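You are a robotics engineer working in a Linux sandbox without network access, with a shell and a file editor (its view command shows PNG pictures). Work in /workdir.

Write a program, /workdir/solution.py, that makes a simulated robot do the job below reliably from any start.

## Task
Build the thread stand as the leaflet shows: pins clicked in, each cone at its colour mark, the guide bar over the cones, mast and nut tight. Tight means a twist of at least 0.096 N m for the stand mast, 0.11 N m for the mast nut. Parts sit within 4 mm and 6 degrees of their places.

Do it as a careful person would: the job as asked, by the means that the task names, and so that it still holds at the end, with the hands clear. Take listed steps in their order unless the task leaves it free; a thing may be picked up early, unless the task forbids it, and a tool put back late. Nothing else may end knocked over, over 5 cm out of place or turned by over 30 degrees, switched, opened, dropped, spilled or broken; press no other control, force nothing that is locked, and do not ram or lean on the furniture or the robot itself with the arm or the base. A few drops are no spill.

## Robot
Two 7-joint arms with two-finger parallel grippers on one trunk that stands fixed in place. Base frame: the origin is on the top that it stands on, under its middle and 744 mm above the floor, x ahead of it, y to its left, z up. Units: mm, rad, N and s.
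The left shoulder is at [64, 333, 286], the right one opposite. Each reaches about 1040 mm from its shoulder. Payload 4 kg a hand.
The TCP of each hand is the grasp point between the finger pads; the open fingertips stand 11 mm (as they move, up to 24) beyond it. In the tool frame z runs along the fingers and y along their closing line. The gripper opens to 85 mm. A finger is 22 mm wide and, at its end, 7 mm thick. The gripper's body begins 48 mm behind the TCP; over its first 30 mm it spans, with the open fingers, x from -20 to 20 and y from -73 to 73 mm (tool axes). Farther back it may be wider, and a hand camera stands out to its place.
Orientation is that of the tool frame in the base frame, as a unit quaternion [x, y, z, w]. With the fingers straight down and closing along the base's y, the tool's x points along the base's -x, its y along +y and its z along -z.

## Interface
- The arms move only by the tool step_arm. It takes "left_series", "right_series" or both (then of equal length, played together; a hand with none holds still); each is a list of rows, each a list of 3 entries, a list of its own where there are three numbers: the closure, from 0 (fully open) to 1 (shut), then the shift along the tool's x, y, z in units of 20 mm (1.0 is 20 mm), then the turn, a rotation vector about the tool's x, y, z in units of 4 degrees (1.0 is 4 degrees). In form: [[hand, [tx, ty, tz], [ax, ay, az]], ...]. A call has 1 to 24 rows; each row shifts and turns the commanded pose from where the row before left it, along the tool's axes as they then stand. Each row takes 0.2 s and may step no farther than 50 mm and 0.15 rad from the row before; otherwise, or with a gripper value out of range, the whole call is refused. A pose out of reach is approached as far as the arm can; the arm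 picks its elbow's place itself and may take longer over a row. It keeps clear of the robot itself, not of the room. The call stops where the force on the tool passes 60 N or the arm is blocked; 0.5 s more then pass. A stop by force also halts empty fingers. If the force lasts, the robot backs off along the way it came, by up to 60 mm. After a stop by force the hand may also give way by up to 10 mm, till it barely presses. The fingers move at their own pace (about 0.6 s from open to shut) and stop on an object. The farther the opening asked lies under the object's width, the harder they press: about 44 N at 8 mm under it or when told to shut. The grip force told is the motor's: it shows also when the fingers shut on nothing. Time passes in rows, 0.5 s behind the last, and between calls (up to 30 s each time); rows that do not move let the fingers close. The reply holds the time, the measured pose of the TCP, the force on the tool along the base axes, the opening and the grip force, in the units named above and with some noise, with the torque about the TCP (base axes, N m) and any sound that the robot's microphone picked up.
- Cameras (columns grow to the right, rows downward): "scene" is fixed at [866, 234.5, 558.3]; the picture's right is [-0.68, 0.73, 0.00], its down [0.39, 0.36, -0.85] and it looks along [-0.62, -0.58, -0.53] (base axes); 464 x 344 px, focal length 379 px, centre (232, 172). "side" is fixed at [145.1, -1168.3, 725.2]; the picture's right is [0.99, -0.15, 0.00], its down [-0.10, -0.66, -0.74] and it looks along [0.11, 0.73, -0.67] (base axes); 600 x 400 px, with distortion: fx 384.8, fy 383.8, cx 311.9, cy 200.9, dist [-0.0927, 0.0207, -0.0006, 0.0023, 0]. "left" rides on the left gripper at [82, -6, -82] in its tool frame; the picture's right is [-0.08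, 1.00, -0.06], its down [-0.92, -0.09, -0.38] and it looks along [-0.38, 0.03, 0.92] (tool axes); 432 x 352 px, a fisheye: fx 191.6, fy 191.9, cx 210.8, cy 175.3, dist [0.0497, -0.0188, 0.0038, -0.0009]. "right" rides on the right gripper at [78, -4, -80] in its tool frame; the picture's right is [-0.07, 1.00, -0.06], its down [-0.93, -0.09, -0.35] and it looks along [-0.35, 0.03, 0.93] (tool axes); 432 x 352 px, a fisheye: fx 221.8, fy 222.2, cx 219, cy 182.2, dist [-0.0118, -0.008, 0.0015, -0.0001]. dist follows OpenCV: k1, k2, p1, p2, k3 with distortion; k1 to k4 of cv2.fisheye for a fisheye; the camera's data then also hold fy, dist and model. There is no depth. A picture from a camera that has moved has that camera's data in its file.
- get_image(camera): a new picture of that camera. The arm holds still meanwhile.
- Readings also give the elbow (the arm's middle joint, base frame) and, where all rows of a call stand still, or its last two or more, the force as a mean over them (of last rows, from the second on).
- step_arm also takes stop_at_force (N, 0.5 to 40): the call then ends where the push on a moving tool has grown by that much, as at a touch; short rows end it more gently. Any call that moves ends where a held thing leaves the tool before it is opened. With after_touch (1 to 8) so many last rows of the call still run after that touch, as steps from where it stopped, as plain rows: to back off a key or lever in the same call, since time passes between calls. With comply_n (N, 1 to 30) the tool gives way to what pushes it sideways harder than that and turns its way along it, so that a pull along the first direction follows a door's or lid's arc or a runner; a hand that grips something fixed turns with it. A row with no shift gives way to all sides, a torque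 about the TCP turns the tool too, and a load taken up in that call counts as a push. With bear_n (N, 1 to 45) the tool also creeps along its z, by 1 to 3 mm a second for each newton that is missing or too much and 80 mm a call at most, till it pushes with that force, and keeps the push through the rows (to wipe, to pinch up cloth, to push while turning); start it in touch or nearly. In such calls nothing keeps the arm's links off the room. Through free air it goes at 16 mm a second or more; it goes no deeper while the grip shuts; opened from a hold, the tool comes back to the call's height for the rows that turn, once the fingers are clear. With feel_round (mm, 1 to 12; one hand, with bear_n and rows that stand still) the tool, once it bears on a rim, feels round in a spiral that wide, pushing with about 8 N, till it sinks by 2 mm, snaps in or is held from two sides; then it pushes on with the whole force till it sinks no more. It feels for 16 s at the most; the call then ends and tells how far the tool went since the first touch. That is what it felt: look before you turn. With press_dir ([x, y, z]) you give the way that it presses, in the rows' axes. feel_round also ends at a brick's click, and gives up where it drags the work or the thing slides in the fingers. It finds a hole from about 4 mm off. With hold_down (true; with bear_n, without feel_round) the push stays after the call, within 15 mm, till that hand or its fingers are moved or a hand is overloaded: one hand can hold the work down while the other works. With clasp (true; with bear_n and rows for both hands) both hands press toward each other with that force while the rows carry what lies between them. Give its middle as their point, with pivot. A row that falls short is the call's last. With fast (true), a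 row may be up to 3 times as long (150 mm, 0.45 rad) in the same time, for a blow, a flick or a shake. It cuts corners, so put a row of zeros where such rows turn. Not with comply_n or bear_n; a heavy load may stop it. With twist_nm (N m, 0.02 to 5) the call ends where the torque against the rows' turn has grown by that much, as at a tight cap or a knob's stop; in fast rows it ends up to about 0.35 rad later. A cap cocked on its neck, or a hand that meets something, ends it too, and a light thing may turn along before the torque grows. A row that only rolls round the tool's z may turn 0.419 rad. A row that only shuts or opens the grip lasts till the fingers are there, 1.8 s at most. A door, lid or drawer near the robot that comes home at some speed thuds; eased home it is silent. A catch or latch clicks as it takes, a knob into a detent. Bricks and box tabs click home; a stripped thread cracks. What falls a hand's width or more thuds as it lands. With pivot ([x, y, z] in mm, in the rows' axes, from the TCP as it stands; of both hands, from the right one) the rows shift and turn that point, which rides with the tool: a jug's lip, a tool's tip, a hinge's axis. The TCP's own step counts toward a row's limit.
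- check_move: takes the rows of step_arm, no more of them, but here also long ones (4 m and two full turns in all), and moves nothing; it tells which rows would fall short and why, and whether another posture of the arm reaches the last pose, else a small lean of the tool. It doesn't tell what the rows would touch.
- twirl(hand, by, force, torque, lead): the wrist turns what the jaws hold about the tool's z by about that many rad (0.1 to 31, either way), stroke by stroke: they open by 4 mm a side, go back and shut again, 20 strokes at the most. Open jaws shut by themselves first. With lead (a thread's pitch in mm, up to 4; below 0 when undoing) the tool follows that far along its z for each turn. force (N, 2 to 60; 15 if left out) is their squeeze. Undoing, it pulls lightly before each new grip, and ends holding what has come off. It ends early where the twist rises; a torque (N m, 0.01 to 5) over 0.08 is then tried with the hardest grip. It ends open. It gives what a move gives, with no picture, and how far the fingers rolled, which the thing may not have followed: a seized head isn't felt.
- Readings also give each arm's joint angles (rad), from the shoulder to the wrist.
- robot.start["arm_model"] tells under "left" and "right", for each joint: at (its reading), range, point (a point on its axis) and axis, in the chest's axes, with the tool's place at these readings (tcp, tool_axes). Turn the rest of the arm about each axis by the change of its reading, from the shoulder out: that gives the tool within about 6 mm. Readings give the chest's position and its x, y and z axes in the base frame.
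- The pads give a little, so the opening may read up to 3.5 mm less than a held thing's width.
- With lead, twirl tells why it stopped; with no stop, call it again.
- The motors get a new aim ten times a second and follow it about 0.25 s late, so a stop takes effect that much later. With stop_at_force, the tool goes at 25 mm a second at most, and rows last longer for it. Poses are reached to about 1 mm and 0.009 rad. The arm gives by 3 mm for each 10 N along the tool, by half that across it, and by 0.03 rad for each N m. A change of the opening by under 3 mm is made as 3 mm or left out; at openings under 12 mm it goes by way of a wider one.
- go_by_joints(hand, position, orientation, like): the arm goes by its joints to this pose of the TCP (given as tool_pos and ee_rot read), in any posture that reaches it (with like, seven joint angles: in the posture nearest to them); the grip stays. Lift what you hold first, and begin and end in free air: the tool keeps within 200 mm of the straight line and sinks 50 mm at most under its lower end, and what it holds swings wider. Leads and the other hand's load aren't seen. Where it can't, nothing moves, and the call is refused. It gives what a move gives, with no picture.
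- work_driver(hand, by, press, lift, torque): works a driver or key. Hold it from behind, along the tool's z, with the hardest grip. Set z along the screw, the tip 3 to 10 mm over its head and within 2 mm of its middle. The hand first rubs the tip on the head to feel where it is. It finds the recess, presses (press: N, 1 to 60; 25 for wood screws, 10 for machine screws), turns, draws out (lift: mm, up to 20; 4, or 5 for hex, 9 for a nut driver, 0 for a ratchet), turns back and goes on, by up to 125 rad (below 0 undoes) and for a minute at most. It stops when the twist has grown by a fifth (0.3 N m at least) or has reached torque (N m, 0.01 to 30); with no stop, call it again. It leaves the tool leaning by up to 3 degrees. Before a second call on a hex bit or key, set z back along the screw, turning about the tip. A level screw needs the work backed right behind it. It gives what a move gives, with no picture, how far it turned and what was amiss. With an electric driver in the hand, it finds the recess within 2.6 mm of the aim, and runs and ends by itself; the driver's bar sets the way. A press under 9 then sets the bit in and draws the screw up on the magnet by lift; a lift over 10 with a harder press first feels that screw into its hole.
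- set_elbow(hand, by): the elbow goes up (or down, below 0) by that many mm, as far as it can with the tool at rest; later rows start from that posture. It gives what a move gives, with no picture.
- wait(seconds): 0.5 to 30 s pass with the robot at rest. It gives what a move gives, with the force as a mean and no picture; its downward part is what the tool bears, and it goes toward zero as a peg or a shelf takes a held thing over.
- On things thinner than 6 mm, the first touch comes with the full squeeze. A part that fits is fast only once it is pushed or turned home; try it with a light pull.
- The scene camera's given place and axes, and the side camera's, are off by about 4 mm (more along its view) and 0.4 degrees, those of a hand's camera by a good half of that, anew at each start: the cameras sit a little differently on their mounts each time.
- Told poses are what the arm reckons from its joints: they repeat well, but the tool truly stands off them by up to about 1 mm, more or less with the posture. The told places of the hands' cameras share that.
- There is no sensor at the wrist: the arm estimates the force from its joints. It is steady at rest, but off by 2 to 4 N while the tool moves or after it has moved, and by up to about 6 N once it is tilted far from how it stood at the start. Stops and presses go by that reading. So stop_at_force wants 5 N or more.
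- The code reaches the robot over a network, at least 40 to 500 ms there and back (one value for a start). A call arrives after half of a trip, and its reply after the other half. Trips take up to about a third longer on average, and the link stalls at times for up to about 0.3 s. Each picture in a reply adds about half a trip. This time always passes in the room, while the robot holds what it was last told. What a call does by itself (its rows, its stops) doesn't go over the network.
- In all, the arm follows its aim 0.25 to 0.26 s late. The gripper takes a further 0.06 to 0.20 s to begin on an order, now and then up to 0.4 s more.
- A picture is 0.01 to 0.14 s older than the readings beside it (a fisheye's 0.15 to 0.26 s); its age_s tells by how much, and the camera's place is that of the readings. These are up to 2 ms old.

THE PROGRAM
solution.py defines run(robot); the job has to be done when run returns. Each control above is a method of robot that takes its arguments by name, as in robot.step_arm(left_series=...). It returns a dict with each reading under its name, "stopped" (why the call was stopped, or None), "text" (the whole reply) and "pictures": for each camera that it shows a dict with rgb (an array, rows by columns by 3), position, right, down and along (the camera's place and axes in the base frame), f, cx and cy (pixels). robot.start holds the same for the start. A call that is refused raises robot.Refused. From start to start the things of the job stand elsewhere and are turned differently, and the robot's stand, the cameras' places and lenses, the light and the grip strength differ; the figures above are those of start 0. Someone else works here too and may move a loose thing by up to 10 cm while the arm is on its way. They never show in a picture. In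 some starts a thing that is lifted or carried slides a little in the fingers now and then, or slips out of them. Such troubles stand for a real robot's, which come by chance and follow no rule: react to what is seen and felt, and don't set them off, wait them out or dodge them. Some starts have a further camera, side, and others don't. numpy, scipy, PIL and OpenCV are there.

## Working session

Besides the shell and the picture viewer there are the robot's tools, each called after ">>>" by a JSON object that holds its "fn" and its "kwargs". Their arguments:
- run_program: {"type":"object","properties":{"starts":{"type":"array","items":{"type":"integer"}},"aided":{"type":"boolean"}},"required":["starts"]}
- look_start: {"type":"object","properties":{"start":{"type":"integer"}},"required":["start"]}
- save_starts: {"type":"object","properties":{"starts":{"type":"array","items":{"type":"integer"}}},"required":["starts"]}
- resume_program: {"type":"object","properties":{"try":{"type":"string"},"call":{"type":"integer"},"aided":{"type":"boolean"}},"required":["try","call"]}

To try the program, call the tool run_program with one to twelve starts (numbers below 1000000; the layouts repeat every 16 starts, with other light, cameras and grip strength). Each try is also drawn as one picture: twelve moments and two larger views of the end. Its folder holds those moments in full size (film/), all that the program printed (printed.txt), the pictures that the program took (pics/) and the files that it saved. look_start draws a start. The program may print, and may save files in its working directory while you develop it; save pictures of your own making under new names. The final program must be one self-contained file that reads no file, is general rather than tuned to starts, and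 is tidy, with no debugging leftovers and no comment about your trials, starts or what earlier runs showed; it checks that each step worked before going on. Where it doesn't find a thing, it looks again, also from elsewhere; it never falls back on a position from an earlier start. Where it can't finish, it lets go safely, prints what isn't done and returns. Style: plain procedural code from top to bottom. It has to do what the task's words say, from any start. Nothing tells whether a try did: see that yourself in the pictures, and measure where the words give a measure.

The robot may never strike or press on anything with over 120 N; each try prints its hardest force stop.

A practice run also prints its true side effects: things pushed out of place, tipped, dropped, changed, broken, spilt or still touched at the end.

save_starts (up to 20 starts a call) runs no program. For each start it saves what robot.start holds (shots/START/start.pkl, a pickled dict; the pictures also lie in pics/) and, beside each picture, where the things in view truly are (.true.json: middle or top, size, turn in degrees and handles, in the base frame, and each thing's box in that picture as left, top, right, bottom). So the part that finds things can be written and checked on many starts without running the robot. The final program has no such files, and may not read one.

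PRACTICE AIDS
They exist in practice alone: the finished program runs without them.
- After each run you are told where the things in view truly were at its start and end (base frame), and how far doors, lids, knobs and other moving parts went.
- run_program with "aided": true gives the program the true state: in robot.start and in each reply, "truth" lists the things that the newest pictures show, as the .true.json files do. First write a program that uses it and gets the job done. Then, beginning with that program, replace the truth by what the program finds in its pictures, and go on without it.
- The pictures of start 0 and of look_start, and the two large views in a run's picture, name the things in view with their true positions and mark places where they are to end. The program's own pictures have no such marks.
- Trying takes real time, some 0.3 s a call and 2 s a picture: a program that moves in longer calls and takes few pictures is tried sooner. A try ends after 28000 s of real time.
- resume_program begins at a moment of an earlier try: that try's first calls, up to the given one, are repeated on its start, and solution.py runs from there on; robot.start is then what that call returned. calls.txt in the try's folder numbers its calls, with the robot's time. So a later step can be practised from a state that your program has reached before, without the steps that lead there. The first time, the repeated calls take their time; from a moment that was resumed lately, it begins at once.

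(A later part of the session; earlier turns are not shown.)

```bash
cd /workdir && cat src/0_head.py src/1_cam.py src/2_parts.py
```

```text
"""Builds the thread stand: mast, pins, felt pads, cone holders, cones, guide bar and nut.

The arm next to the stand's base does the work. Its hand camera finds each part by the part's
edges, watches it in the fingers and checks it in its place. Lengths are in mm.
"""
import cv2
import numpy as np
from scipy.optimize import linear_sum_assignment
from scipy.spatial.transform import Rotation

UP = np.array([0.0, 0.0, 1.0])
ZERO = [0.0, 0.0, 0.0]


class Setback(Exception):
    """A step did not work."""


def unit(v):
    v = np.asarray(v, float)
    return v / (np.linalg.norm(v, axis=-1, keepdims=True) + 1e-12)


def rotation(vector):
    return Rotation.from_rotvec(vector).as_matrix()


def rotation_vector(matrix):
    return Rotation.from_matrix(matrix).as_rotvec()


def at_height(point, z):
    return np.array([point[0], point[1], z], float)


def apart(a, b):
    """The horizontal distance of two points."""
    return float(np.hypot(a[0] - b[0], a[1] - b[1]))


def heading(direction):
    return np.degrees(np.arctan2(direction[1], direction[0]))


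# ---------------------------------------------------------------- pictures

FINE = 2


def project(view, points):
    """The pixels of base-frame points in a picture."""
    local = (points - view["position"]) @ view["axes"]
    x, y, z = local[..., 0], local[..., 1], local[..., 2]
    k = view["dist"]
    radius = np.hypot(x, y) + 1e-9
    if view["model"] == "fisheye":
        t = np.arctan2(radius, z)
        gain = t * (1 + t * t * (k[0] + t * t * (k[1] + t * t * (k[2] + t * t * k[3])))) / radius
    else:
        t = np.minimum(radius / np.maximum(z, 1e-3), 1.5)
        gain = t * (1 + t * t * (k[0] + t * t * k[1])) / radius
    return np.stack([x * gain, y * gain], -1) * view["focal"] + view["centre"]


def sample(image, pixels, zoom=1):
    """Image values between the pixels; zero outside."""
    flat = ((pixels + 0.5) * zoom - 0.5).astype(np.float32).reshape(-1, 2)
    grid = np.resize(flat, (len(flat) // 1024 + 1, 1024, 2))
    values = cv2.remap(image, grid, None, cv2.INTER_LINEAR).reshape(grid.size // 2, -1)
    return values[:len(flat)].reshape(pixels.shape[:-1] + image.shape[2:])


def remount(view, mount):
    """The view with its camera shifted and turned from the told pose, in the camera's axes."""
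    position, axes = view["told"]
    return dict(view, position=position + axes @ mount[:3], axes=axes @ rotation(mount[3:] / 200))


def make_view(picture, mount, hand):
    """A picture with its edge maps; the hand (point groups) and the lens's dark rim are masked."""
    axes = Rotation.from_matrix(np.stack([picture[k] for k in ("right", "down", "along")], 1)).as_matrix()
    rgb = np.asarray(picture["rgb"], np.float32)
    view = remount({"told": (np.array(picture["position"], float), axes), "rgb": rgb,
                    "focal": np.array([picture["f"], picture.get("fy", picture["f"])]),
                    "centre": np.array([picture["cx"], picture["cy"]]) - 0.5,
                    "dist": picture.get("dist", np.zeros(4)), "model": picture.get("model")}, mount)

    level = cv2.resize(np.sqrt(rgb + 10), None, fx=FINE, fy=FINE, interpolation=cv2.INTER_CUBIC)
    level = cv2.GaussianBlur(level, None, 0.6 * FINE)
    gx, gy = (cv2.Sobel(level, cv2.CV_32F, i, 1 - i, scale=FINE / 8) for i in (1, 0))
    xx, yy, xy = (gx * gx).mean(2), (gy * gy).mean(2), (gx * gy).mean(2)
    peak = cv2.dilate(xx + yy, cv2.getStructuringElement(cv2.MORPH_ELLIPSE, (7, 7)))
    peak = cv2.GaussianBlur(peak, None, 1.0) + 0.1 ** 2
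    view["edges"] = np.dstack([(xx - yy) / peak, 2 * xy / peak, gx.mean(2), gy.mean(2)])
    view["slopes"] = np.dstack([xx, yy, xy])

    _, areas = cv2.connectedComponents((cv2.blur(rgb.max(2), (3, 3)) < 9).astype(np.uint8))
    corners = areas[[0, 0, -1, -1], [0, -1, 0, -1]]
    hidden = np.isin(areas, corners[corners > 0]).astype(np.uint8)
    for points in hand:
        cv2.fillConvexPoly(hidden, cv2.convexHull(project(view, points).round().astype(np.int32)), 1)
    view["open"] = 1 - cv2.dilate(hidden, np.ones((7, 7))).astype(np.float32)
    view["new"] = np.ones_like(view["open"])
    return view


def blackness(view):
    """How black each pixel is, from 0 to 1."""
    bright, dull = view["rgb"].max(2), view["rgb"].min(2)
    return np.clip(2.5 - 4 * (2 * bright - dull) / np.median(bright[view["open"] > 0]), 0, 1)


def changes(view, old, points):
    """The view with only what is new since an old one, taken of some points from the same pose."""
    shift = cv2.estimateAffine2D(project(old, points), project(view, points))[0]
    now, then = (cv2.GaussianBlur(np.sqrt(item["rgb"] + 10), None, 0.8) for item in (view, old))
    then = cv2.warpAffine(then, shift, now.shape[1::-1], borderMode=cv2.BORDER_REPLICATE)
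    then *= np.median((now / then)[view["open"] > 0], 0)
    lighter, darker = (now - cv2.dilate(then, None)).max(2), (cv2.erode(then, None) - now).max(2)
    new = cv2.dilate(np.clip(np.maximum(lighter, darker) / 0.4 - 1, 0, 1), np.ones((7, 7)))
    return dict(view, new=new, edges=view["edges"] * cv2.resize(new, None, fx=FINE, fy=FINE)[..., None],
                blackened=cv2.GaussianBlur(blackness(view) * np.clip(darker - 0.4, 0, 1), None, 1.5))


def edge_pixels(view, points, tangents):
    """Edge elements in a picture: their pixels and their normals, which point out of the part."""
    pixels = project(view, points)
    along = unit(project(view, points + 0.2 * tangents) - pixels)
    return pixels, np.stack([-along[..., 1], along[..., 0]], -1)


def edge_match(view, pixels, normals, shade):
    """How well the picture's edges lie along the elements, from -1 to 1."""
    found = sample(view["edges"], pixels, FINE)
    nx, ny = normals[..., 0], normals[..., 1]
    match = found[..., 0] * (nx * nx - ny * ny) + found[..., 1] * 2 * nx * ny
    wrong_way = shade * (found[..., 2] * nx + found[..., 3] * ny) > 0
    return np.where(wrong_way, np.minimum(match, 0), match)


def score(views, outline, origins, axes, least=0.5):
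    """The mean edge match of an outline at many poses, with at least so many views' worth in sight."""
    total, seen = np.zeros(len(origins)), np.zeros(len(origins))
    for view in views:
        in_sight = np.nonzero(unit(origins - view["position"]) @ view["axes"][:, 2] > 0.35)[0]
        for some in np.array_split(in_sight, len(in_sight) // 1500 + 1):
            points, tangents, shade, weight = outline(origins[some], axes[some], view["position"])
            pixels, normals = edge_pixels(view, points, tangents)
            weight = weight / (weight.sum(1, keepdims=True) + 1e-9) * sample(view["open"], pixels)
            total[some] += (weight * edge_match(view, pixels, normals, shade)).sum(1)
            seen[some] += weight.sum(1)
    return total / np.maximum(seen, least)


def edge_offsets(view, pixels, normals, shade, reach):
    """How far along its normal each element's edge lies in the picture, and how clear it is."""
    steps = np.arange(-reach, reach + 0.01, 0.5)
    along, normals = pixels[:, None] + normals[:, None] * steps[:, None], normals[:, None]
    nx, ny = normals[..., 0], normals[..., 1]
    slopes = sample(view["slopes"], along, FINE)
    slope = np.sqrt(np.abs(slopes[..., 0] * nx * nx + slopes[..., 1] * ny * ny + 2 * slopes[..., 2] * nx * ny))
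    before, here, after = slope[:, :-2], slope[:, 1:-1], slope[:, 2:]
    clear = edge_match(view, along, normals, shade[:, None])[:, 1:-1] * ((here >= before) & (here > after))
    best = np.arange(len(pixels)), np.argmax(clear * np.exp(-(steps[1:-1] / reach) ** 2), 1)
    between = (before - after)[best] / ((before - 2 * here + after)[best] - 1e-9)
    return steps[1:-1][best[1]] + 0.25 * np.clip(between, -1, 1), np.maximum(clear[best] - 0.15, 0)


def fit(scene, spread, reaches=(4, 3, 2, 2, 2)):
    """The parameters, about zero within spread, that lay scene(parameters) on the pictures' edges.

    scene gives a list of (view, outline, origin, axes).
    """
    def elements(values):
        return [(view, *(item[0] for item in outline(origin[None], axes[None], view["position"])))
                for view, outline, origin, axes in scene(values)]

    values, prior = np.zeros(len(spread)), 0.5 / np.square(spread)
    for reach in reaches:
        nudged = [elements(values + 0.05 * row) for row in np.eye(len(values))]
        slopes, offsets, weights = [], [], []
        for index, (view, points, tangents, shade, weight) in enumerate(elements(values)):
            pixels, normals = edge_pixels(view, points, tangents)
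            offset, clear = edge_offsets(view, pixels, normals, shade, reach)
            slopes.append(np.stack([((project(*other[index][:2]) - pixels) * normals).sum(1) / 0.05
                                    for other in nudged], 1))
            offsets.append(offset)
            weights.append(weight * clear * sample(view["open"], pixels))
        slopes, offsets, weights = np.vstack(slopes), np.concatenate(offsets), np.concatenate(weights)
        step = np.zeros(len(values))
        for width in (reach, reach / 2, reach / 3, reach / 3):
            weighed = slopes.T * weights / (1 + ((offsets - slopes @ step) / width) ** 2) ** 2
            step = np.linalg.solve(weighed @ slopes + np.diag(prior), weighed @ offsets - prior * values)
        values = values + step
    return values


# ---------------------------------------------------------------- the parts' outlines

SEATS = (-128.0, -52.0, 52.0, 128.0)
BASE_THICK, TRAY_THICK, BAR_THICK = 23.0, 9.0, 8.0
BASE, TRAY, RACK = (340.8, 110.8), (249, 297), (249, 31)
RACK_PLACE = (0, 133, 15)
RACK_HOLES = np.array([(x, 133, 0) for x in (-96, -32, 32, 96)])
MARK_OUT = -42.3
LIGHT, DARK = 1, -1


def flat_outline(scale, rectangles, holes=()):
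    """The outline of level faces: rectangles (x, y, z, length, width, shade) and holes (x, z, radius)."""
    rows = []
    for x, y, z, length, width, shade in rectangles:
        corners = np.array([[-1, -1], [1, -1], [1, 1], [-1, 1], [-1, -1]]) * [length / 2, width / 2] + [x, y]
        for a, b in zip(corners, corners[1:]):
            count = int(np.linalg.norm(b - a) / 30) + 3
            rows += [(*(a + (b - a) * (i + 1) / (count + 1)), z, *unit(b - a), 0, shade) for i in range(count)]
    for x, z, radius in holes:
        rows += [(x + radius * np.cos(a), radius * np.sin(a), z, -np.sin(a), np.cos(a), 0, DARK)
                 for a in np.arange(10) * np.pi / 5]
    rows = np.array(rows)

    def outline(origins, axes, eye):
        ones, turned = np.ones((len(origins), len(rows))), axes.transpose(0, 2, 1)
        return origins[:, None] + scale * rows[:, :3] @ turned, rows[:, 3:6] @ turned, ones * rows[:, 6], ones
    return outline


def base_outline(scale):
    marks = [(x, MARK_OUT, 0, 44, 18, DARK) for x in SEATS]
    return flat_outline(scale, [(*ZERO, *BASE, LIGHT)] + marks, [(x, 0, 5.9) for x in SEATS])


def bar_outline(scale):
    holes = [(0, BAR_THICK, 2.6)] + [(x, BAR_THICK, 2.2) for x in SEATS]
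    return flat_outline(scale, [(0, 0, BAR_THICK, 287, 20.8, LIGHT)], holes)


def tray_outline(scale, has_rack):
    return flat_outline(scale, [(*ZERO, *TRAY, 0), (*RACK_PLACE, *RACK, 0)][:1 + has_rack])


def upright(yaw):
    return rotation(np.multiply.outer(yaw, UP))


def grid_about(centre, reach, step):
    x, y = np.meshgrid(*[np.arange(-reach, reach + 1e-6, step)] * 2)
    return (centre + np.stack([x, y, 0 * x], -1))[np.hypot(x, y) <= reach]


def strongest(origins, scores, spacing, count):
    """Indices of the best scores that lie apart."""
    chosen, scores = [], scores.copy()
    while len(chosen) < count and scores.max() > 0:
        chosen.append(int(np.argmax(scores)))
        scores[np.linalg.norm(origins - origins[chosen[-1]], axis=1) < spacing] = 0
    return chosen


def ground_edges(views, ground):
    """The mean directions of the edges over a grid of points: with their sense, then without it."""
    total, seen = 0, 0
    for view in views:
        pixels = project(view, ground)
        grey = cv2.GaussianBlur(np.sqrt(sample(view["rgb"].min(2), pixels) + 10), None, 1.0)
        slopes = np.array([cv2.Sobel(grey, cv2.CV_32F, i, 1 - i, scale=1 / 8) for i in (1, 0)])
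        x, y = slopes / (np.hypot(*slopes) + 0.15)
        total = total + sample(view["open"] * view["new"], pixels) * np.array([x, y, x * x - y * y, 2 * x * y])
        seen = seen + sample(view["open"], pixels)
    return total / np.maximum(seen, 1.5, dtype=np.float32)


def flat_candidates(views, outline, axes, centre, reach, count):
    """Likely level poses (origin, yaw) of an outline at the height of centre."""
    step, half = 2.5, 82
    line = np.arange(-reach - step * half, reach + step * half, step)
    ground = centre + np.stack([*np.meshgrid(line, line), np.zeros((len(line),) * 2)], -1)
    fields = ground_edges(views, ground)
    best, best_yaw = np.zeros(ground.shape[:2]), np.zeros(ground.shape[:2])
    for yaw in np.radians(np.arange(0, 360, 2.0)):
        points, tangents, shade, weight = (item[0] for item in outline(np.zeros((1, 3)), upright([yaw]) @ axes, 1e4 * UP))
        column, row = (np.round(points[:, :2] / step).astype(int) + half).T
        x, y, plain, response = -tangents[:, 1], tangents[:, 0], shade == 0, 0
        for field, wanted in zip(fields, (shade * x, shade * y, plain * (x * x - y * y), plain * 2 * x * y)):
            if wanted.any():
                kernel = np.zeros((2 * half + 1,) * 2, np.float32)
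                np.add.at(kernel, (row, column), wanted * weight)
                response = response + cv2.filter2D(field, -1, kernel, borderType=cv2.BORDER_CONSTANT)
        best_yaw[response > best] = yaw
        best = np.maximum(best, response)
    best[np.linalg.norm(ground - centre, axis=-1) > reach] = 0
    ground = ground.reshape(-1, 3)
    return [(ground[i], best_yaw.flat[i]) for i in strongest(ground, best.ravel(), 12, count)]


# Sections of the round parts from foot to top: (radius, height, weight of the circle there, its
# shade, weight of the side that follows). The last circle of a hollow part is its bore.
SECTIONS = {
    "mast": [(7.9, 0, 0.5, 0, 4), (8, 180, 1.5, 0, 0), (2.6, 180, 0, 0, 1), (2.3, 200, 0.5, 0, 0)],
    "pin": [(5.5, 0, 0.3, DARK, 0.3), (5.5, 14, 0, 0, 0), (6, 14, 0, 0, 3), (5.7, 84, 0, 0, 0.5),
            (3.1, 95, 2, LIGHT, 0)],
    "bare pin": [(5.5, 0, 1.5, DARK, 1), (5.5, 14, 1, 0, 0), (6, 14, 0, 0, 3), (5.7, 84, 0, 0, 0.7),
                 (3.1, 95, 0.7, 0, 0)],
    "pad": [(26.8, 0, 2, DARK, 0), (26.8, 8.7, 3, 0, 0), (6.3, 8.7, 1, 0, 0)],
    "holder": [(16, 0, 2, DARK, 2), (11.7, 42, 1.5, 0, 0), (5.6, 42, 1.5, DARK, 0)],
    "cone": [(26.3, 6, 1.5, 0, 3), (19.3, 89.5, 1.5, 0, 0), (12, 89.5, 0, 0, 0.3), (12, 100, 1, 0, 0),
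             (7.9, 100, 2, DARK, 0)],
    "nut": [(14.3, 0, 2, 0, 0.5), (13.9, 10.6, 3, 0, 0), (2.5, 10.6, 1.5, DARK, 0)],
}
LYING = {kind: rotation([0, np.radians(tilt), 0]) for kind, tilt in (("mast", 90), ("pin", 90), ("holder", 96), ("cone", 95))}


def round_outline(kind, scale):
    """The outline of a round part as seen from an eye: its visible circles and its two sides."""
    section = np.array(SECTIONS[kind], float) * [scale, scale, 1, 1, 1]
    ends = np.vstack([[0, section[0, 1]], section[:, :2], [0, section[-1, 1]]])
    faces = unit(np.diff(ends, axis=0))[:, ::-1] * [1, -1]
    circles, sides = [], []
    for i, (radius, z, weight, shade, side_weight) in enumerate(section):
        count = 2 * int(4 + radius / 3) if weight else 0
        circles += [(radius, z, (k + 0.5) * 2 * np.pi / count, weight / count, shade, *faces[i], *faces[i + 1])
                    for k in range(count)]
        dr, dz = ends[i + 2] - ends[i + 1]
        count = int(1.5 + dz / 14) if side_weight else 0
        sides += [(radius + dr * (k + 0.5) / count, z + dz * (k + 0.5) / count, sign, side_weight / count / 2,
                   shade, dr / dz) for k in range(count) for sign in (-1, 1)]
    circles, sides = np.array(circles).T, np.array(sides).reshape(-1, 6).T

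    def outline(origins, axes, eye):
        up = axes[:, None, :, 2]
        high = ((eye - origins[:, None]) * up).sum(-1)
        toward = eye - origins[:, None] - high[..., None] * up
        far, toward = np.linalg.norm(toward, axis=-1) + 1e-6, unit(toward)
        across = np.cross(up, toward)

        def outward(angle):
            return np.cos(angle)[..., None] * toward + np.sin(angle)[..., None] * across

        radius, z, angle, weight, shade, *normals = circles
        facing = [(far * np.cos(angle) - radius) * nr + (high - z) * nz > 0 for nr, nz in (normals[:2], normals[2:])]
        first = (radius[:, None] * outward(angle) + z[:, None] * up + origins[:, None],
                 outward(angle + np.pi / 2) * np.sign(high - z)[..., None],
                 shade * (high - z > 0.5 * far), weight * (facing[0] | facing[1]) * 8)
        radius, z, sign, weight, shade, slope = sides
        cosine = (radius + slope * (high - z)) / far
        rim = outward(sign * np.arccos(np.clip(cosine, -1, 1)))
        second = (radius[:, None] * rim + z[:, None] * up + origins[:, None],
                  (slope[:, None] * rim + up) * sign[:, None], shade + 0 * far, weight * (np.abs(cosine) < 0.8) * 8)
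        return [np.concatenate(pair, 1) for pair in zip(first, second)]
    return outline


def new_part(kind, scale, origin, axes):
    """A part at a pose. Its spine is a row of discs (x, y, z, radius) that fill it out."""
    if kind == "bar":
        outline, spine = bar_outline(scale), [(x, 0, z, 11) for x in np.linspace(-134, 134, 19) for z in (0, BAR_THICK)]
    else:
        radii, heights = np.array(SECTIONS[kind])[:, :2].T
        levels = np.arange(0, heights[-1], 18)
        outline = round_outline(kind, scale)
        spine = [(0, 0, z, r) for z, r in sorted([*zip(levels, np.interp(levels, heights, radii)), *zip(heights, radii)])]
    return {"kind": kind, "origin": origin, "axes": axes, "outline": outline, "spine": scale * np.array(spine)}


def bare_part(kind, scale, origin, axes):
    """A part that is out of its hole, so that a pin shows its dark foot."""
    part = new_part(kind, scale, origin, axes)
    return dict(part, outline=round_outline("bare pin", scale)) if kind == "pin" else part


def part_points(part):
    angles = np.arange(12) * np.pi / 6
    ring = np.stack([np.cos(angles), np.sin(angles), 0 * angles], 1)
    points = part["spine"][:, None, :3] + part["spine"][:, None, 3:] * ring
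    return points.reshape(-1, 3) @ part["axes"].T + part["origin"]


def part_middle(part):
    return part["origin"] + part["axes"][:, 2] * part["spine"][-1, 2] / 2


def part_bottom(part):
    return part_points(part)[:, 2].min()


def part_top(part):
    return part_points(part)[:, 2].max()


def part_tilt(part):
    """A part's angle to the vertical, in degrees."""
    return np.degrees(np.arccos(np.clip(part["axes"][2, 2], -1, 1)))


def part_turned(part, turn):
    """A part turned about its middle."""
    middle = part_middle(part)
    return dict(part, origin=middle + turn @ (part["origin"] - middle), axes=turn @ part["axes"])


def part_score(views, part, least):
    return score(views, part["outline"], part["origin"][None], part["axes"][None], least)[0]


def part_posts(part):
    """Upright posts (x, y, radius, top) that hold a part."""
    x, y, z = (part["spine"][:, :3] @ part["axes"].T + part["origin"]).T
    radii = part["spine"][:, 3]
    return np.stack([x, y, radii, z + radii * np.hypot(*part["axes"][:2, 2])], 1)


def slab_posts(slab, scale, size, middle=ZERO):
    """Posts that fill out a level slab: closely along its edges, loosely inside."""
    lines = [np.linspace(12 - side / 2, side / 2 - 12, int(side / 13)) for side in size]
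    spots = [(x, y, -1) for i, x in enumerate(lines[0]) for j, y in enumerate(lines[1])
             if abs(x) == lines[0][-1] or abs(y) == lines[1][-1] or i % 2 == j % 2 == 0]
    return np.insert(slab["origin"] + scale * np.add(spots, middle) @ slab["axes"].T, 2, 12 * scale, 1)


def without(view, parts):
    """The view with some parts masked."""
    mask = view["open"].copy()
    for part in parts:
        rings = project(view, part_points(part)).round().astype(np.int32).reshape(-1, 12, 2)
        for first in range(len(rings)):
            hull = cv2.convexHull(rings[first:first + 4].reshape(-1, 2))
            cv2.fillConvexPoly(mask, hull, 0)
            cv2.polylines(mask, [hull], True, 0, 3)
    return dict(view, open=mask)


def freedoms(shifts, turns=ZERO, axes=np.eye(3)):
    """Ways in which a part may be off: so many mm along the axes and degrees about them."""
    rows = np.kron(np.eye(2), axes.T) * np.r_[shifts, np.radians(turns)][:, None]
    return rows[rows.any(1)]


def refine(views, guess, ways, reaches=(4, 3, 2, 2), least=0.5):
    """A part as it fits the views, with its score."""
    def pose(values):
        twist = values @ ways
        return guess["origin"] + twist[:3], rotation(twist[3:]) @ guess["axes"]

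    origin, axes = pose(fit(lambda values: [(view, guess["outline"], *pose(values)) for view in views],
                            np.ones(len(ways)), reaches))
    part = dict(guess, origin=origin, axes=axes)
    return dict(part, score=part_score(views, part, least))


def likeliest(views, part, origins, axes, count, least):
    """The part at the best of many poses."""
    origins, axes = np.broadcast_arrays(origins[..., None], axes)
    origins, axes = origins[..., 0].reshape(-1, 3), axes.reshape(-1, 3, 3)
    scores = score(views, part["outline"], origins, axes, least) + 1
    return [dict(part, origin=origins[i], axes=axes[i]) for i in strongest(origins, scores, 12, count)]
```

```bash
cd /workdir && cat src/3_arm.py src/4_plan.py
```

```text
# ---------------------------------------------------------------- the arm's reach and outline

WRIST_BACK = 309.5
JOINT_MARGIN = np.array([0.1, 0.1, 0.1, 0.012, 0.1, 0.08, 0.12])
JOINT_EASE = np.array([1, 1, 0.4, 1, 1, 1, 1])


def tool_axes(yaw, lean=0.0):
    """Fingers down and the camera toward yaw; the wrist leans away from the camera (degrees)."""
    return Rotation.from_euler("ZY", [yaw, -lean], degrees=True).as_matrix() @ np.diag([1.0, -1, -1])


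def forward(arm, joints):
    """The tool's place and axes, and a point and the axis of each joint."""
    model = arm["model"]
    turns = rotation(unit(model["axis"]) * (joints - model["at"])[:, None])
    axes, shift, points, lines = np.eye(3), arm["chest"], [], []
    for turn, point, line in zip(turns, model["point"], model["axis"]):
        points.append(axes @ point + shift)
        lines.append(axes @ line)
        shift = shift + axes @ (point - turn @ point)
        axes = axes @ turn
    return axes @ model["tcp"] + shift, axes @ model["tool_axes"].T, np.array(points), np.array(lines)


def solve_joints(arm, place, axes, joints):
    low, high = arm["model"]["range"].T + [JOINT_MARGIN, -JOINT_MARGIN]
    joints = np.clip(joints, low, high)
    for _ in range(40):
        tcp, now, points, lines = forward(arm, joints)
        error = np.r_[(place - tcp) / 300, rotation_vector(axes @ now.T)]
        if np.abs(error).max() < 5e-4:
            return joints
        jacobian = np.vstack([np.cross(lines, tcp - points).T / 300, lines.T])
        ease = JOINT_EASE
        for _ in range(2):
            eased = jacobian * ease
            step = ease * (eased.T @ np.linalg.solve(eased @ eased.T + 1e-3 * np.eye(6), error))
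            ease = ease * ~(((joints <= low) & (step < 0)) | ((joints >= high) & (step > 0)))
        joints = np.clip(joints + step * min(1, 0.3 / (np.abs(step).max() + 1e-9)), low, high)
    return None


def posture(arm, place, axes):
    """Joint angles with the elbow up that reach a pose, or None."""
    wrist = place - WRIST_BACK * axes[:, 2] - arm["shoulder"]
    if not 240 < np.linalg.norm(wrist) < 725:
        return None
    sense = np.sign(arm["model"]["axis"][0][2])
    seed = np.array([sense * np.arctan2(wrist[1], wrist[0]), 0.4, 0, 1.8, 0, 0.94, 0])
    rest = forward(arm, seed)[1].T @ axes
    seed[6] = -sense * np.arctan2(rest[1, 0] - rest[0, 1], rest[0, 0] + rest[1, 1])
    joints = solve_joints(arm, place, axes, seed)
    if joints is None or abs(joints[2]) > 1.0 or abs(joints[4]) > 1.7 or joints[5] < 0.25:
        return None
    return joints


def tip_reach(gap):
    """How far the fingertips stand beyond the TCP at an opening."""
    return np.sqrt(57.15 ** 2 - (gap / 2 - 5.5) ** 2) - 32.9


def box_points(xs, ys, zs):
    grids = [np.linspace(a, b, int(abs(b - a) / 9) + 2) for a, b in (xs, ys, zs)]
    return np.stack(np.meshgrid(*grids), -1).reshape(-1, 3)


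def finger_boxes(gap):
    """Point groups that fill out the fingers and their links, in the tool frame."""
    half, tip = gap / 2, tip_reach(gap)
    boxes = [box_points((-11, 11), (half, half + 7.5), (tip - 18, tip)),
             box_points((-11, 11), (half, half + 14), (tip - 38, tip - 20)),
             box_points((-15, 15), (half, half + 28), (tip - 54, tip - 40)),
             box_points((-15, 15), (half / 2, half / 2 + 50), (tip - 72, tip - 56)),
             box_points((-20, 20), (0, 64 + gap / 10), (-88, -49))]
    return boxes + [box * [1, -1, 1] for box in boxes]


def hand_points(gap):
    """Points that fill out the fingers, gripper, cameras and wrist, in the tool frame."""
    angle, back = np.meshgrid(np.arange(0, 6.28, 0.26), np.arange(-100, -330, -15))
    wrist = np.stack([39 * np.cos(angle), 39 * np.sin(angle), back], -1).reshape(-1, 3)
    return np.vstack([*finger_boxes(gap), wrist,
                      box_points((-58, -37), (-17, 17), (-118, -79)),
                      box_points((66, 102), (-19, 19), (-112, -76)),
                      box_points((38, 78), (-47, 47), (-170, -134))])


def clearance(points, posts):
    """The least distance of points from upright posts (x, y, radius, top)."""
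    if not len(posts):
        return 999.0
    posts = np.asarray(posts, float)
    side = np.linalg.norm(points[:, None, :2] - posts[:, :2], axis=-1) - posts[:, 2]
    return float(np.maximum(side, points[:, None, 2] - posts[:, 3]).min())


def own_clearance(arm, points, joints):
    """The least distance of points from the trunk, the arm's column and the upper arm."""
    x, y, z = arm["shoulder"]
    shoulder, elbow = forward(arm, joints)[2][[1, 3]]
    bone = elbow - shoulder
    nearest = shoulder + np.clip((points - shoulder) @ bone / (bone @ bone), 0, 1)[:, None] * bone
    return min(np.linalg.norm(points - nearest, axis=1).min() - 55,
               clearance(points, [(x, y, 48, z), (x, -y, 60, z + 60), (0, 0, 75, 140), (0, 0, 45, 2000)]))


def can_descend(arm, place, axes, body, drop):
    """Whether the tool can come straight down to a pose from so much higher."""
    joints = posture(arm, place, axes)
    for spot in place + np.linspace(0, drop, 4)[:, None] * UP:
        if joints is not None:
            joints = solve_joints(arm, spot, axes, joints)
        if joints is None or joints[3] < 0.25 or own_clearance(arm, body @ axes.T + spot, joints) < 3:
            return False
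    return True


def highest(arm, joints, top):
    """Joint angles that have the tool straight above, at height top or as near to it as it gets."""
    place, axes = forward(arm, joints)[:2]
    for z in np.linspace(place[2], max(top, place[2]), 7)[1:]:
        higher = solve_joints(arm, at_height(place, z), axes, joints)
        if higher is None or higher[3] < 0.25:
            break
        joints = higher
    return joints


# ---------------------------------------------------------------- moving

def new_arm(robot, hand):
    model = {key: np.array(value, float) for key, value in robot.start["arm_model"][hand].items()}
    chest = np.array(robot.start["chest position"], float)
    arm = {"robot": robot, "hand": hand, "model": model, "chest": chest, "clicks": 0,
           "shoulder": chest + at_height(model["point"][0], model["point"][1][2]),
           "opening": 85.0, "mount": np.zeros(6)}
    take_reply(arm, robot.start)
    return arm


def take_reply(arm, reply, aim=None):
    """Keeps a reply's readings. Without a known aim, the next move starts from the pose read."""
    hand = arm["hand"]
    arm["place"] = np.array(reply[hand + "_tool_pos"], float)
    arm["axes"] = Rotation.from_quat(reply[hand + "_ee_rot"]).as_matrix()
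    arm["joints"] = np.array(reply[hand + "_joint angles"], float)
    arm["force"] = np.array(reply[hand + "_wrist_force"], float)
    arm["gap"], arm["squeeze"] = reply[hand + "_finger_gap"], reply[hand + "_finger_force"]
    arm["aim"] = aim if aim and not reply["stopped"] else (arm["place"], arm["axes"])
    arm["clicks"] += any(sound in str(reply.get("heard")) for sound in ("snap", "click"))
    trace(arm, reply)  # DEV
    return reply


def play(arm, rows, aim=None, **options):
    return take_reply(arm, arm["robot"].step_arm(**{arm["hand"] + "_series": rows}, **options), aim)


def still_rows(arm, count):
    return [[1 - arm["opening"] / 85, ZERO, ZERO]] * count


def rows_to(arm, place, axes, step):
    start, start_axes = arm["aim"]
    turn = rotation_vector(start_axes.T @ axes)
    count = int(np.ceil(max(np.linalg.norm(place - start) / step, np.linalg.norm(turn) / 0.12, 1)))
    return [[1 - arm["opening"] / 85,
             ((place - start) @ start_axes @ rotation(turn * i / count) / count / 20).tolist(),
             (np.degrees(turn) / count / 4).tolist()] for i in range(count)]


def move(arm, place, axes=None, step=35.0, rest=0, **options):
    """Moves the tool in a straight line. Tells whether a force stopped it."""
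    axes = arm["aim"][1] if axes is None else axes
    rows = rows_to(arm, place, axes, step) + still_rows(arm, rest)
    for first in range(0, len(rows), 24):
        if play(arm, rows[first:first + 24], (place, axes), **options)["stopped"]:
            return True
    return False


def steer(arm, point, target, **options):
    """Brings a point that rides with the tool to target, allowing for the arm's present lag."""
    return move(arm, arm["aim"][0] + target - arm["place"] - arm["axes"] @ point, **options)


def set_opening(arm, opening):
    arm["opening"] = float(np.clip(opening, 0, 85))
    play(arm, still_rows(arm, 1), arm["aim"])


def swing(arm, place, axes, joints):
    """Moves the tool by the arm's joints. Tells whether it was stopped."""
    reply = arm["robot"].go_by_joints(hand=arm["hand"], position=place.tolist(), like=joints.tolist(),
                                      orientation=Rotation.from_matrix(axes).as_quat().tolist())
    return take_reply(arm, reply, (place, axes))["stopped"]


# ---------------------------------------------------------------- ways through the room

def on_base(job, x, height, y=0.0):
    return job["base"]["origin"] + job["scale"] * job["base"]["axes"] @ [x, y, height]


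def in_tool(part, place, axes):
    """A part in the frame of a tool pose."""
    return dict(part, origin=(part["origin"] - place) @ axes, axes=axes.T @ part["axes"])


def in_room(held, place, axes):
    """A held part in the base frame, with the tool at a pose."""
    return dict(held, origin=place + axes @ held["origin"], axes=axes @ held["axes"])


def tool_for(held, part):
    """The tool's pose that has a held part at the pose of part."""
    axes = part["axes"] @ held["axes"].T
    return part["origin"] - axes @ held["origin"], axes


def carried(job):
    return in_room(job["held"], job["arm"]["place"], job["arm"]["axes"])


def obstacles(job, but=None, above=-np.inf):
    """Posts for the leaflet, the trays, the base and the parts, as far as they stand higher than a level."""
    posts = np.vstack([job["leaflet"], slab_posts(job["base"], job["scale"], BASE),
                       *(posts for zone in job["zones"] for posts in zone["posts"]),
                       *(part_posts(part) for part in job["loose"] + job["built"] if part is not but)])
    return posts[posts[:, 3] > above]


def room(points, posts):
    """The clearance of points, leaving out what is far apart anyway."""
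    low, high = points.min(0), points.max(0)
    near = np.all((posts[:, :2] > low[:2] - 70) & (posts[:, :2] < high[:2] + 70), 1) & (posts[:, 3] > low[2] - 20)
    return clearance(points[points[:, 2] < posts[near, 3].max(initial=low[2]) + 21], posts[near])


def waypoints(job, first, last, most_out):
    """Postures from first to last that have the tool at most so far out toward the table's edge."""
    arm, inward = job["arm"], job["base"]["axes"][:, 1]
    hops = np.abs(last - first) / ([0.7] * 4 + [1.3] * 3 if job["held"] else 1.3)
    stops = np.linspace(first, last, int(hops.max()) + 2)
    poses = [forward(arm, joints)[:2] for joints in stops]
    outs = np.array([(job["base"]["origin"] - place) @ inward for place, _ in poses])
    excess = outs - np.maximum(np.linspace(outs[0], outs[-1], len(outs)), most_out)
    for i in np.nonzero(excess > 1)[0]:
        joints = solve_joints(arm, poses[i][0] + excess[i] * inward, poses[i][1], stops[i])
        if joints is not None:
            stops[i] = joints
    return stops


def is_free(job, stops, body, posts):
    for first, last in zip(stops, stops[1:]):
        for joints in np.linspace(first, last, 14):
            place, axes = forward(job["arm"], joints)[:2]
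            points = body @ axes.T + place
            if min(room(points, posts), points[:, 2].min() - job["base"]["origin"][2] - 10,
                   own_clearance(job["arm"], points, joints) + 15) < 15:
                return False
    return True


def check_hold(job):
    """Notices a part that has left the fingers, and keeps where that was."""
    if job["held"] and (job["arm"]["squeeze"] < 2 or job["arm"]["gap"] < 4):
        job.update(lost=carried(job), held=None)
        raise Setback(f"the {job['lost']['kind']} is not in the fingers")


def check_way(job, stopped):
    check_hold(job)
    if stopped:
        raise Setback("the arm was stopped on its way")


def travel(job, place, axes):
    """Takes the tool to a pose in free air: up, past the things in the way, and down.

    A part is carried low and well inside the table's edge.
    """
    arm, posts = job["arm"], obstacles(job)
    goal = posture(arm, place, axes)
    if goal is None:
        raise Setback("a pose is out of reach")
    body = hand_points(arm["gap"])
    if job["held"]:
        body = np.vstack([body, part_points(job["held"])])
    ways = [(top, out) for top in np.arange(min(arm["place"][2], place[2]), 520, 20)
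            for out in ((100, 125, 160, 400) if job["held"] else (400,))]
    for top, out in sorted(ways, key=lambda way: way[0] + 1.5 * way[1]):
        stops = waypoints(job, highest(arm, arm["joints"], top), highest(arm, goal, top), out)
        if is_free(job, stops, body, posts):
            break
    else:
        raise Setback("there is no free way")
    log("travel", place, "top", top, out, len(stops))  # DEV
    height = forward(arm, stops[0])[0][2]
    if height > arm["place"][2] + 4:
        check_way(job, move(arm, at_height(arm["aim"][0], height)))
    fault(job, "carry", stops)  # DEV
    for joints in stops[1:]:
        if np.abs(joints - arm["joints"]).max() > 0.12:
            check_way(job, swing(arm, *forward(arm, joints)[:2], joints))
    check_way(job, move(arm, place, axes))


def approach(job, place, axes, opening):
    """Takes the empty hand to a pose, with the fingers no wider than needed on the way."""
    if opening < job["arm"]["opening"]:
        set_opening(job["arm"], opening)
    travel(job, place, axes)
    if opening > job["arm"]["opening"]:
        set_opening(job["arm"], opening)


# ---------------------------------------------------------------- grips

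# Per kind: the height of the fingertips' middle over its foot and its width there, for a part
# that stands and for one that lies. The fingers stay higher where the floor is in their way.
GRIPS = {"mast": [(169, 16), (92, 16)], "pin": [(70, 12), (52, 12)], "pad": [(0, 54)], "holder": [(33, 28), (25, 28)],
         "cone": [(76, 43), (48, 50)], "bar": [(0, 20)], "nut": [(0, 28)]}
# Per kind: the height of its foot over the base where it meets its mate, where the hand lets go
# of it at the lowest, and where it is home.
LEVELS = {"mast": (17, 5, 0), "pin": (0, -9, -15), "pad": (80, 0, 0), "holder": (80, 9, 9), "cone": (80, 9, 9),
          "bar": (200, 180, 180), "nut": (200, 192, 188)}
# Per kind: how much higher and how many degrees aslant it may be let go, to slide down its pin.
RELEASES = {"pad": [(73, slant) for slant in (0, -5, 5, -10, 10)],
            "holder": [(high, 0) for high in range(0, 41, 8)], "cone": [(high, 0) for high in range(0, 33, 8)]}
# What is taken off the posts where the fingers have to go close.
TIGHT = np.array([0, 0, 3.5, 2])


def grip_of(job, part):
    """The height at which a part is gripped, its width there and the opening that clears it."""
    height, width = job["scale"] * np.array(GRIPS[part["kind"]][-int(part_tilt(part) > 60)])
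    return height, width, width + (10 if part["kind"] == "pad" else 14)


def grip_place(job, part, axes, shift=0):
    """The TCP that grips a part, so much nearer to its top, and whether the fingertips are at the floor then."""
    height, width, _ = grip_of(job, part)
    place = part["origin"] + (height + shift) * part["axes"][:, 2] - (tip_reach(width) - 11) * axes[:, 2]
    corner = 11 * (axes[:, 2] - np.sign(axes[2, 0]) * axes[:, 0])
    lowest = (place + corner + (tip_reach(width) - 11) * axes[:, 2])[2] - width / 2 * abs(axes[2, 1])
    lift = part_bottom(part) + 1 - lowest
    if lift < 0:
        return place, False
    return place + lift * UP - at_height(corner, 0) * np.interp(abs(axes[2, 0]), [0.14, 0.4], [0, 1]), True


def best_pose(job, options, opening, posts, drop, limit=np.inf):
    """Of options (cost, place, axes), the cheapest that the tool can come down to.

    Tight places cost more, and so does a camera that is turned toward the robot.
    """
    arm, body, best = job["arm"], hand_points(opening), (limit, None, None)
    rated = [(cost + 3 - 3 * unit(at_height(place - arm["shoulder"], 0)) @ unit(at_height(axes[:, 0], 0)), place, axes)
             for cost, place, axes in options]
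    for cost, place, axes in sorted(rated, key=lambda option: option[0]):
        if cost >= best[0]:
            break
        points = body @ axes.T + place
        gap = min(room(points, posts), points[body[:, 2] < -60, 2].min() - job["base"]["origin"][2], 16)
        cost += (16 - gap) ** 2 / 8
        if gap > 3 and cost < best[0] and can_descend(arm, place - 3 * UP, axes, body, drop):
            best = cost, place, axes
    return best


def plan_put(job, held, seat, limit=np.inf):
    """The cost of bringing a held part to its seat, and its pose where it is let go, or None."""
    kind, options = held["kind"], []
    entry, lowest, _ = LEVELS[kind]
    for yaw in np.radians(np.arange(0, 360, 180 if kind == "bar" else 15)):
        for high, slant in RELEASES.get(kind, [(0, 0)]):
            axes = job["base"]["axes"] @ upright(yaw) @ held["axes"].T @ rotation([0, np.radians(slant), 0])
            options.append((high / 2 + abs(slant), on_base(job, seat, lowest + high) - axes @ held["origin"], axes))
    posts = obstacles(job, above=on_base(job, seat, lowest)[2])
    cost, place, axes = best_pose(job, options, held["opening"], posts, entry - lowest + 40, limit)
    return cost, None if place is None else in_room(held, place, axes)


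def tried_at(job, part):
    """The tool's axes of the earlier attempts on a part where it is now."""
    return [axes for origin, axes in job["tried"] if apart(origin, part["origin"]) < 6]


def grip_options(job, part, lean):
    """The grips (cost, place, axes) that lean so far from a part's axis; those tried here before cost more.

    A felt pad folds easily along its weave, so it is gripped on the bias, which its axes follow.
    A rod that lies may be gripped anywhere along it.
    """
    if part["kind"] == "pad":
        yaws = [(yaw, ((yaw + 45) % 90 - 45) ** 2 / 18) for yaw in range(0, 360, 9)]
    else:
        yaws = [(yaw, 0) for yaw in range(0, 360, 180 if part["kind"] == "bar" or part_tilt(part) > 5 else 15)]
    shifts = (0, 16, -16, 28, -36) if part["kind"] in ("pin", "mast") and part_tilt(part) > 60 else (0,)
    tried, options = tried_at(job, part), []
    for yaw, cost in yaws:
        axes = part["axes"] @ tool_axes(yaw, lean)
        cost += sum(15 * np.exp(-np.square(axes - other).sum()) + 10 * (axes[:, 1] @ other[:, 1]) ** 8 for other in tried)
        options += [(cost + abs(shift) / 2, grip_place(job, part, axes, shift)[0], axes)
                    for shift in shifts if axes[2, 2] < -0.5]
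    return options


def plan_take(job, part, seat):
    """The best grip that suits both a part's place and its seat, or None."""
    opening, posts = grip_of(job, part)[2], obstacles(job, part, part_bottom(part) + 2)
    most = 72 if part_tilt(part) > 30 else 32 if part["kind"] in ("pad", "bar", "nut") else 40
    plan, limit = None, np.inf
    for lean in sorted(range(-most, most + 1, 8), key=abs):
        cost = abs(lean) * (2 if part["kind"] in ("mast", "nut") else 0.3)
        more, place, axes = best_pose(job, grip_options(job, part, lean), opening, posts, 100, limit - cost)
        if place is not None:
            rest, goal = plan_put(job, dict(in_tool(part, place, axes), opening=opening), seat, limit - cost - more)
            if goal:
                limit = cost + more + rest
                plan = {"cost": limit, "part": part, "pose": (place, axes), "opening": opening, "goal": goal, "to_seat": True}
    return plan


def plan_shift(job, part, seat):
    """A grip, if need be a tight one, to lay an awkward part before the base as it suits its seat, or None."""
    opening, posts = grip_of(job, part)[1] + 6, obstacles(job, part)
    options = [(cost + 30 * (1 + axes[2, 2]), place, axes)
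               for lean in range(-135, 136, 15) for cost, place, axes in grip_options(job, part, lean)]
    cost, place, axes = best_pose(job, options, opening, obstacles(job, part, part_bottom(part) + 2) - TIGHT, 100)
    if place is None:
        return None
    others = dict(job, loose=[other for other in job["loose"] if other is not part])
    spots = [on_base(job, x, -BASE_THICK, -125) for x in (0, -70, 70, -125, 125)]
    spots = [spot for spot in spots if all(apart(spot, part_middle(other)) > 85 for other in others["loose"])] or spots
    for yaw in (330, 210, 300, 240, 0, 180, 270, 60, 120):
        turn = job["base"]["axes"] @ upright(np.radians(yaw - heading(part["axes"][:, 2])))
        for spot in spots:
            goal = dict(part, origin=np.zeros(3), axes=turn @ part["axes"])
            goal["origin"] = spot - at_height(part_middle(goal), part_bottom(goal))
            there = [(0, *tool_for(in_tool(part, place, axes), goal))]
            if (room(part_points(goal), posts) > 8 and best_pose(job, there, opening, posts, 100)[0] < np.inf
                    and plan_take(others, goal, seat)):
                return {"cost": cost + 50, "part": part, "pose": (place, axes), "opening": opening, "goal": goal,
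                        "to_seat": False}
    return None


def plan_clearing(job, part, seat):
    """A grip that takes a hemmed-in part's nearest neighbour out of the way, or None."""
    gaps = [(clearance(part_points(part), part_posts(other) + [0, 0, 0, 999]) - other["spine"][-1, 2] / 2, other)
            for other in job["loose"] if other is not part and not other["stray"] and other["kind"] != "bar"]
    plans = (plan_shift(job, other, seat) for gap, other in sorted(gaps, key=lambda item: item[0]) if gap < 18)
    return next(filter(None, plans), None)


def plan_drag(job, part):
    """A pose with the shut fingers on a hemmed-in part, and their way that makes room round it, or None.

    A part that lies slides along its axis; across it, it rolls half as far as the fingers go.
    """
    posts, points = obstacles(job, part, part_bottom(part) + 2), part_points(part)
    axes, lies = upright(np.radians(heading(part["axes"][:, 2]))), part_tilt(part) > 60
    inward, front = job["base"]["axes"][:, 1], on_base(job, 0, 0, -155)
    rated = [(np.mean([min(room(third + axes @ shift, posts + [0, 0, 0, 99]), 20) for third in np.array_split(points, 3)])
              - np.linalg.norm(shift) / 40, shift) for shift in grid_about(np.zeros(3), 120, 6)
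             if (not lies or abs(shift[1]) < 7) and (part_middle(part) + axes @ shift - front) @ inward > 0]
    top = at_height(part_middle(part), part_top(part))
    turned = [(abs(lean) / 2, axes @ tool_axes(yaw, lean)) for yaw in range(0, 360, 90 if lies else 30) for lean in range(-24, 25, 8)]
    options = [(cost + abs(side), top + side * axes[:, 1] - tool @ [-11 * np.sign(round(tool[2, 0], 3)), 0, tip_reach(0)], tool)
               for cost, tool in turned for side in range(-6, 7, 3)]
    for _, shift in sorted(rated, key=lambda item: -item[0]):
        way, stages = axes @ (shift * [1, 1 + lies, 0]), np.linspace(0, 1, 9)
        if not shift.any() or len(tried_at(job, part)) > 2:
            break
        if min(room(points + axes @ shift * stage, posts) for stage in stages) > min(room(points, posts), 1) - 2:
            passed = np.vstack([posts - TIGHT - [*way[:2] * stage, 0, 0] for stage in stages[::2]])
            cost, *pose = best_pose(job, options, 0, passed, 60)
            if cost < np.inf:
                return {"cost": cost, "part": part, "pose": pose, "way": way}
    return None
```

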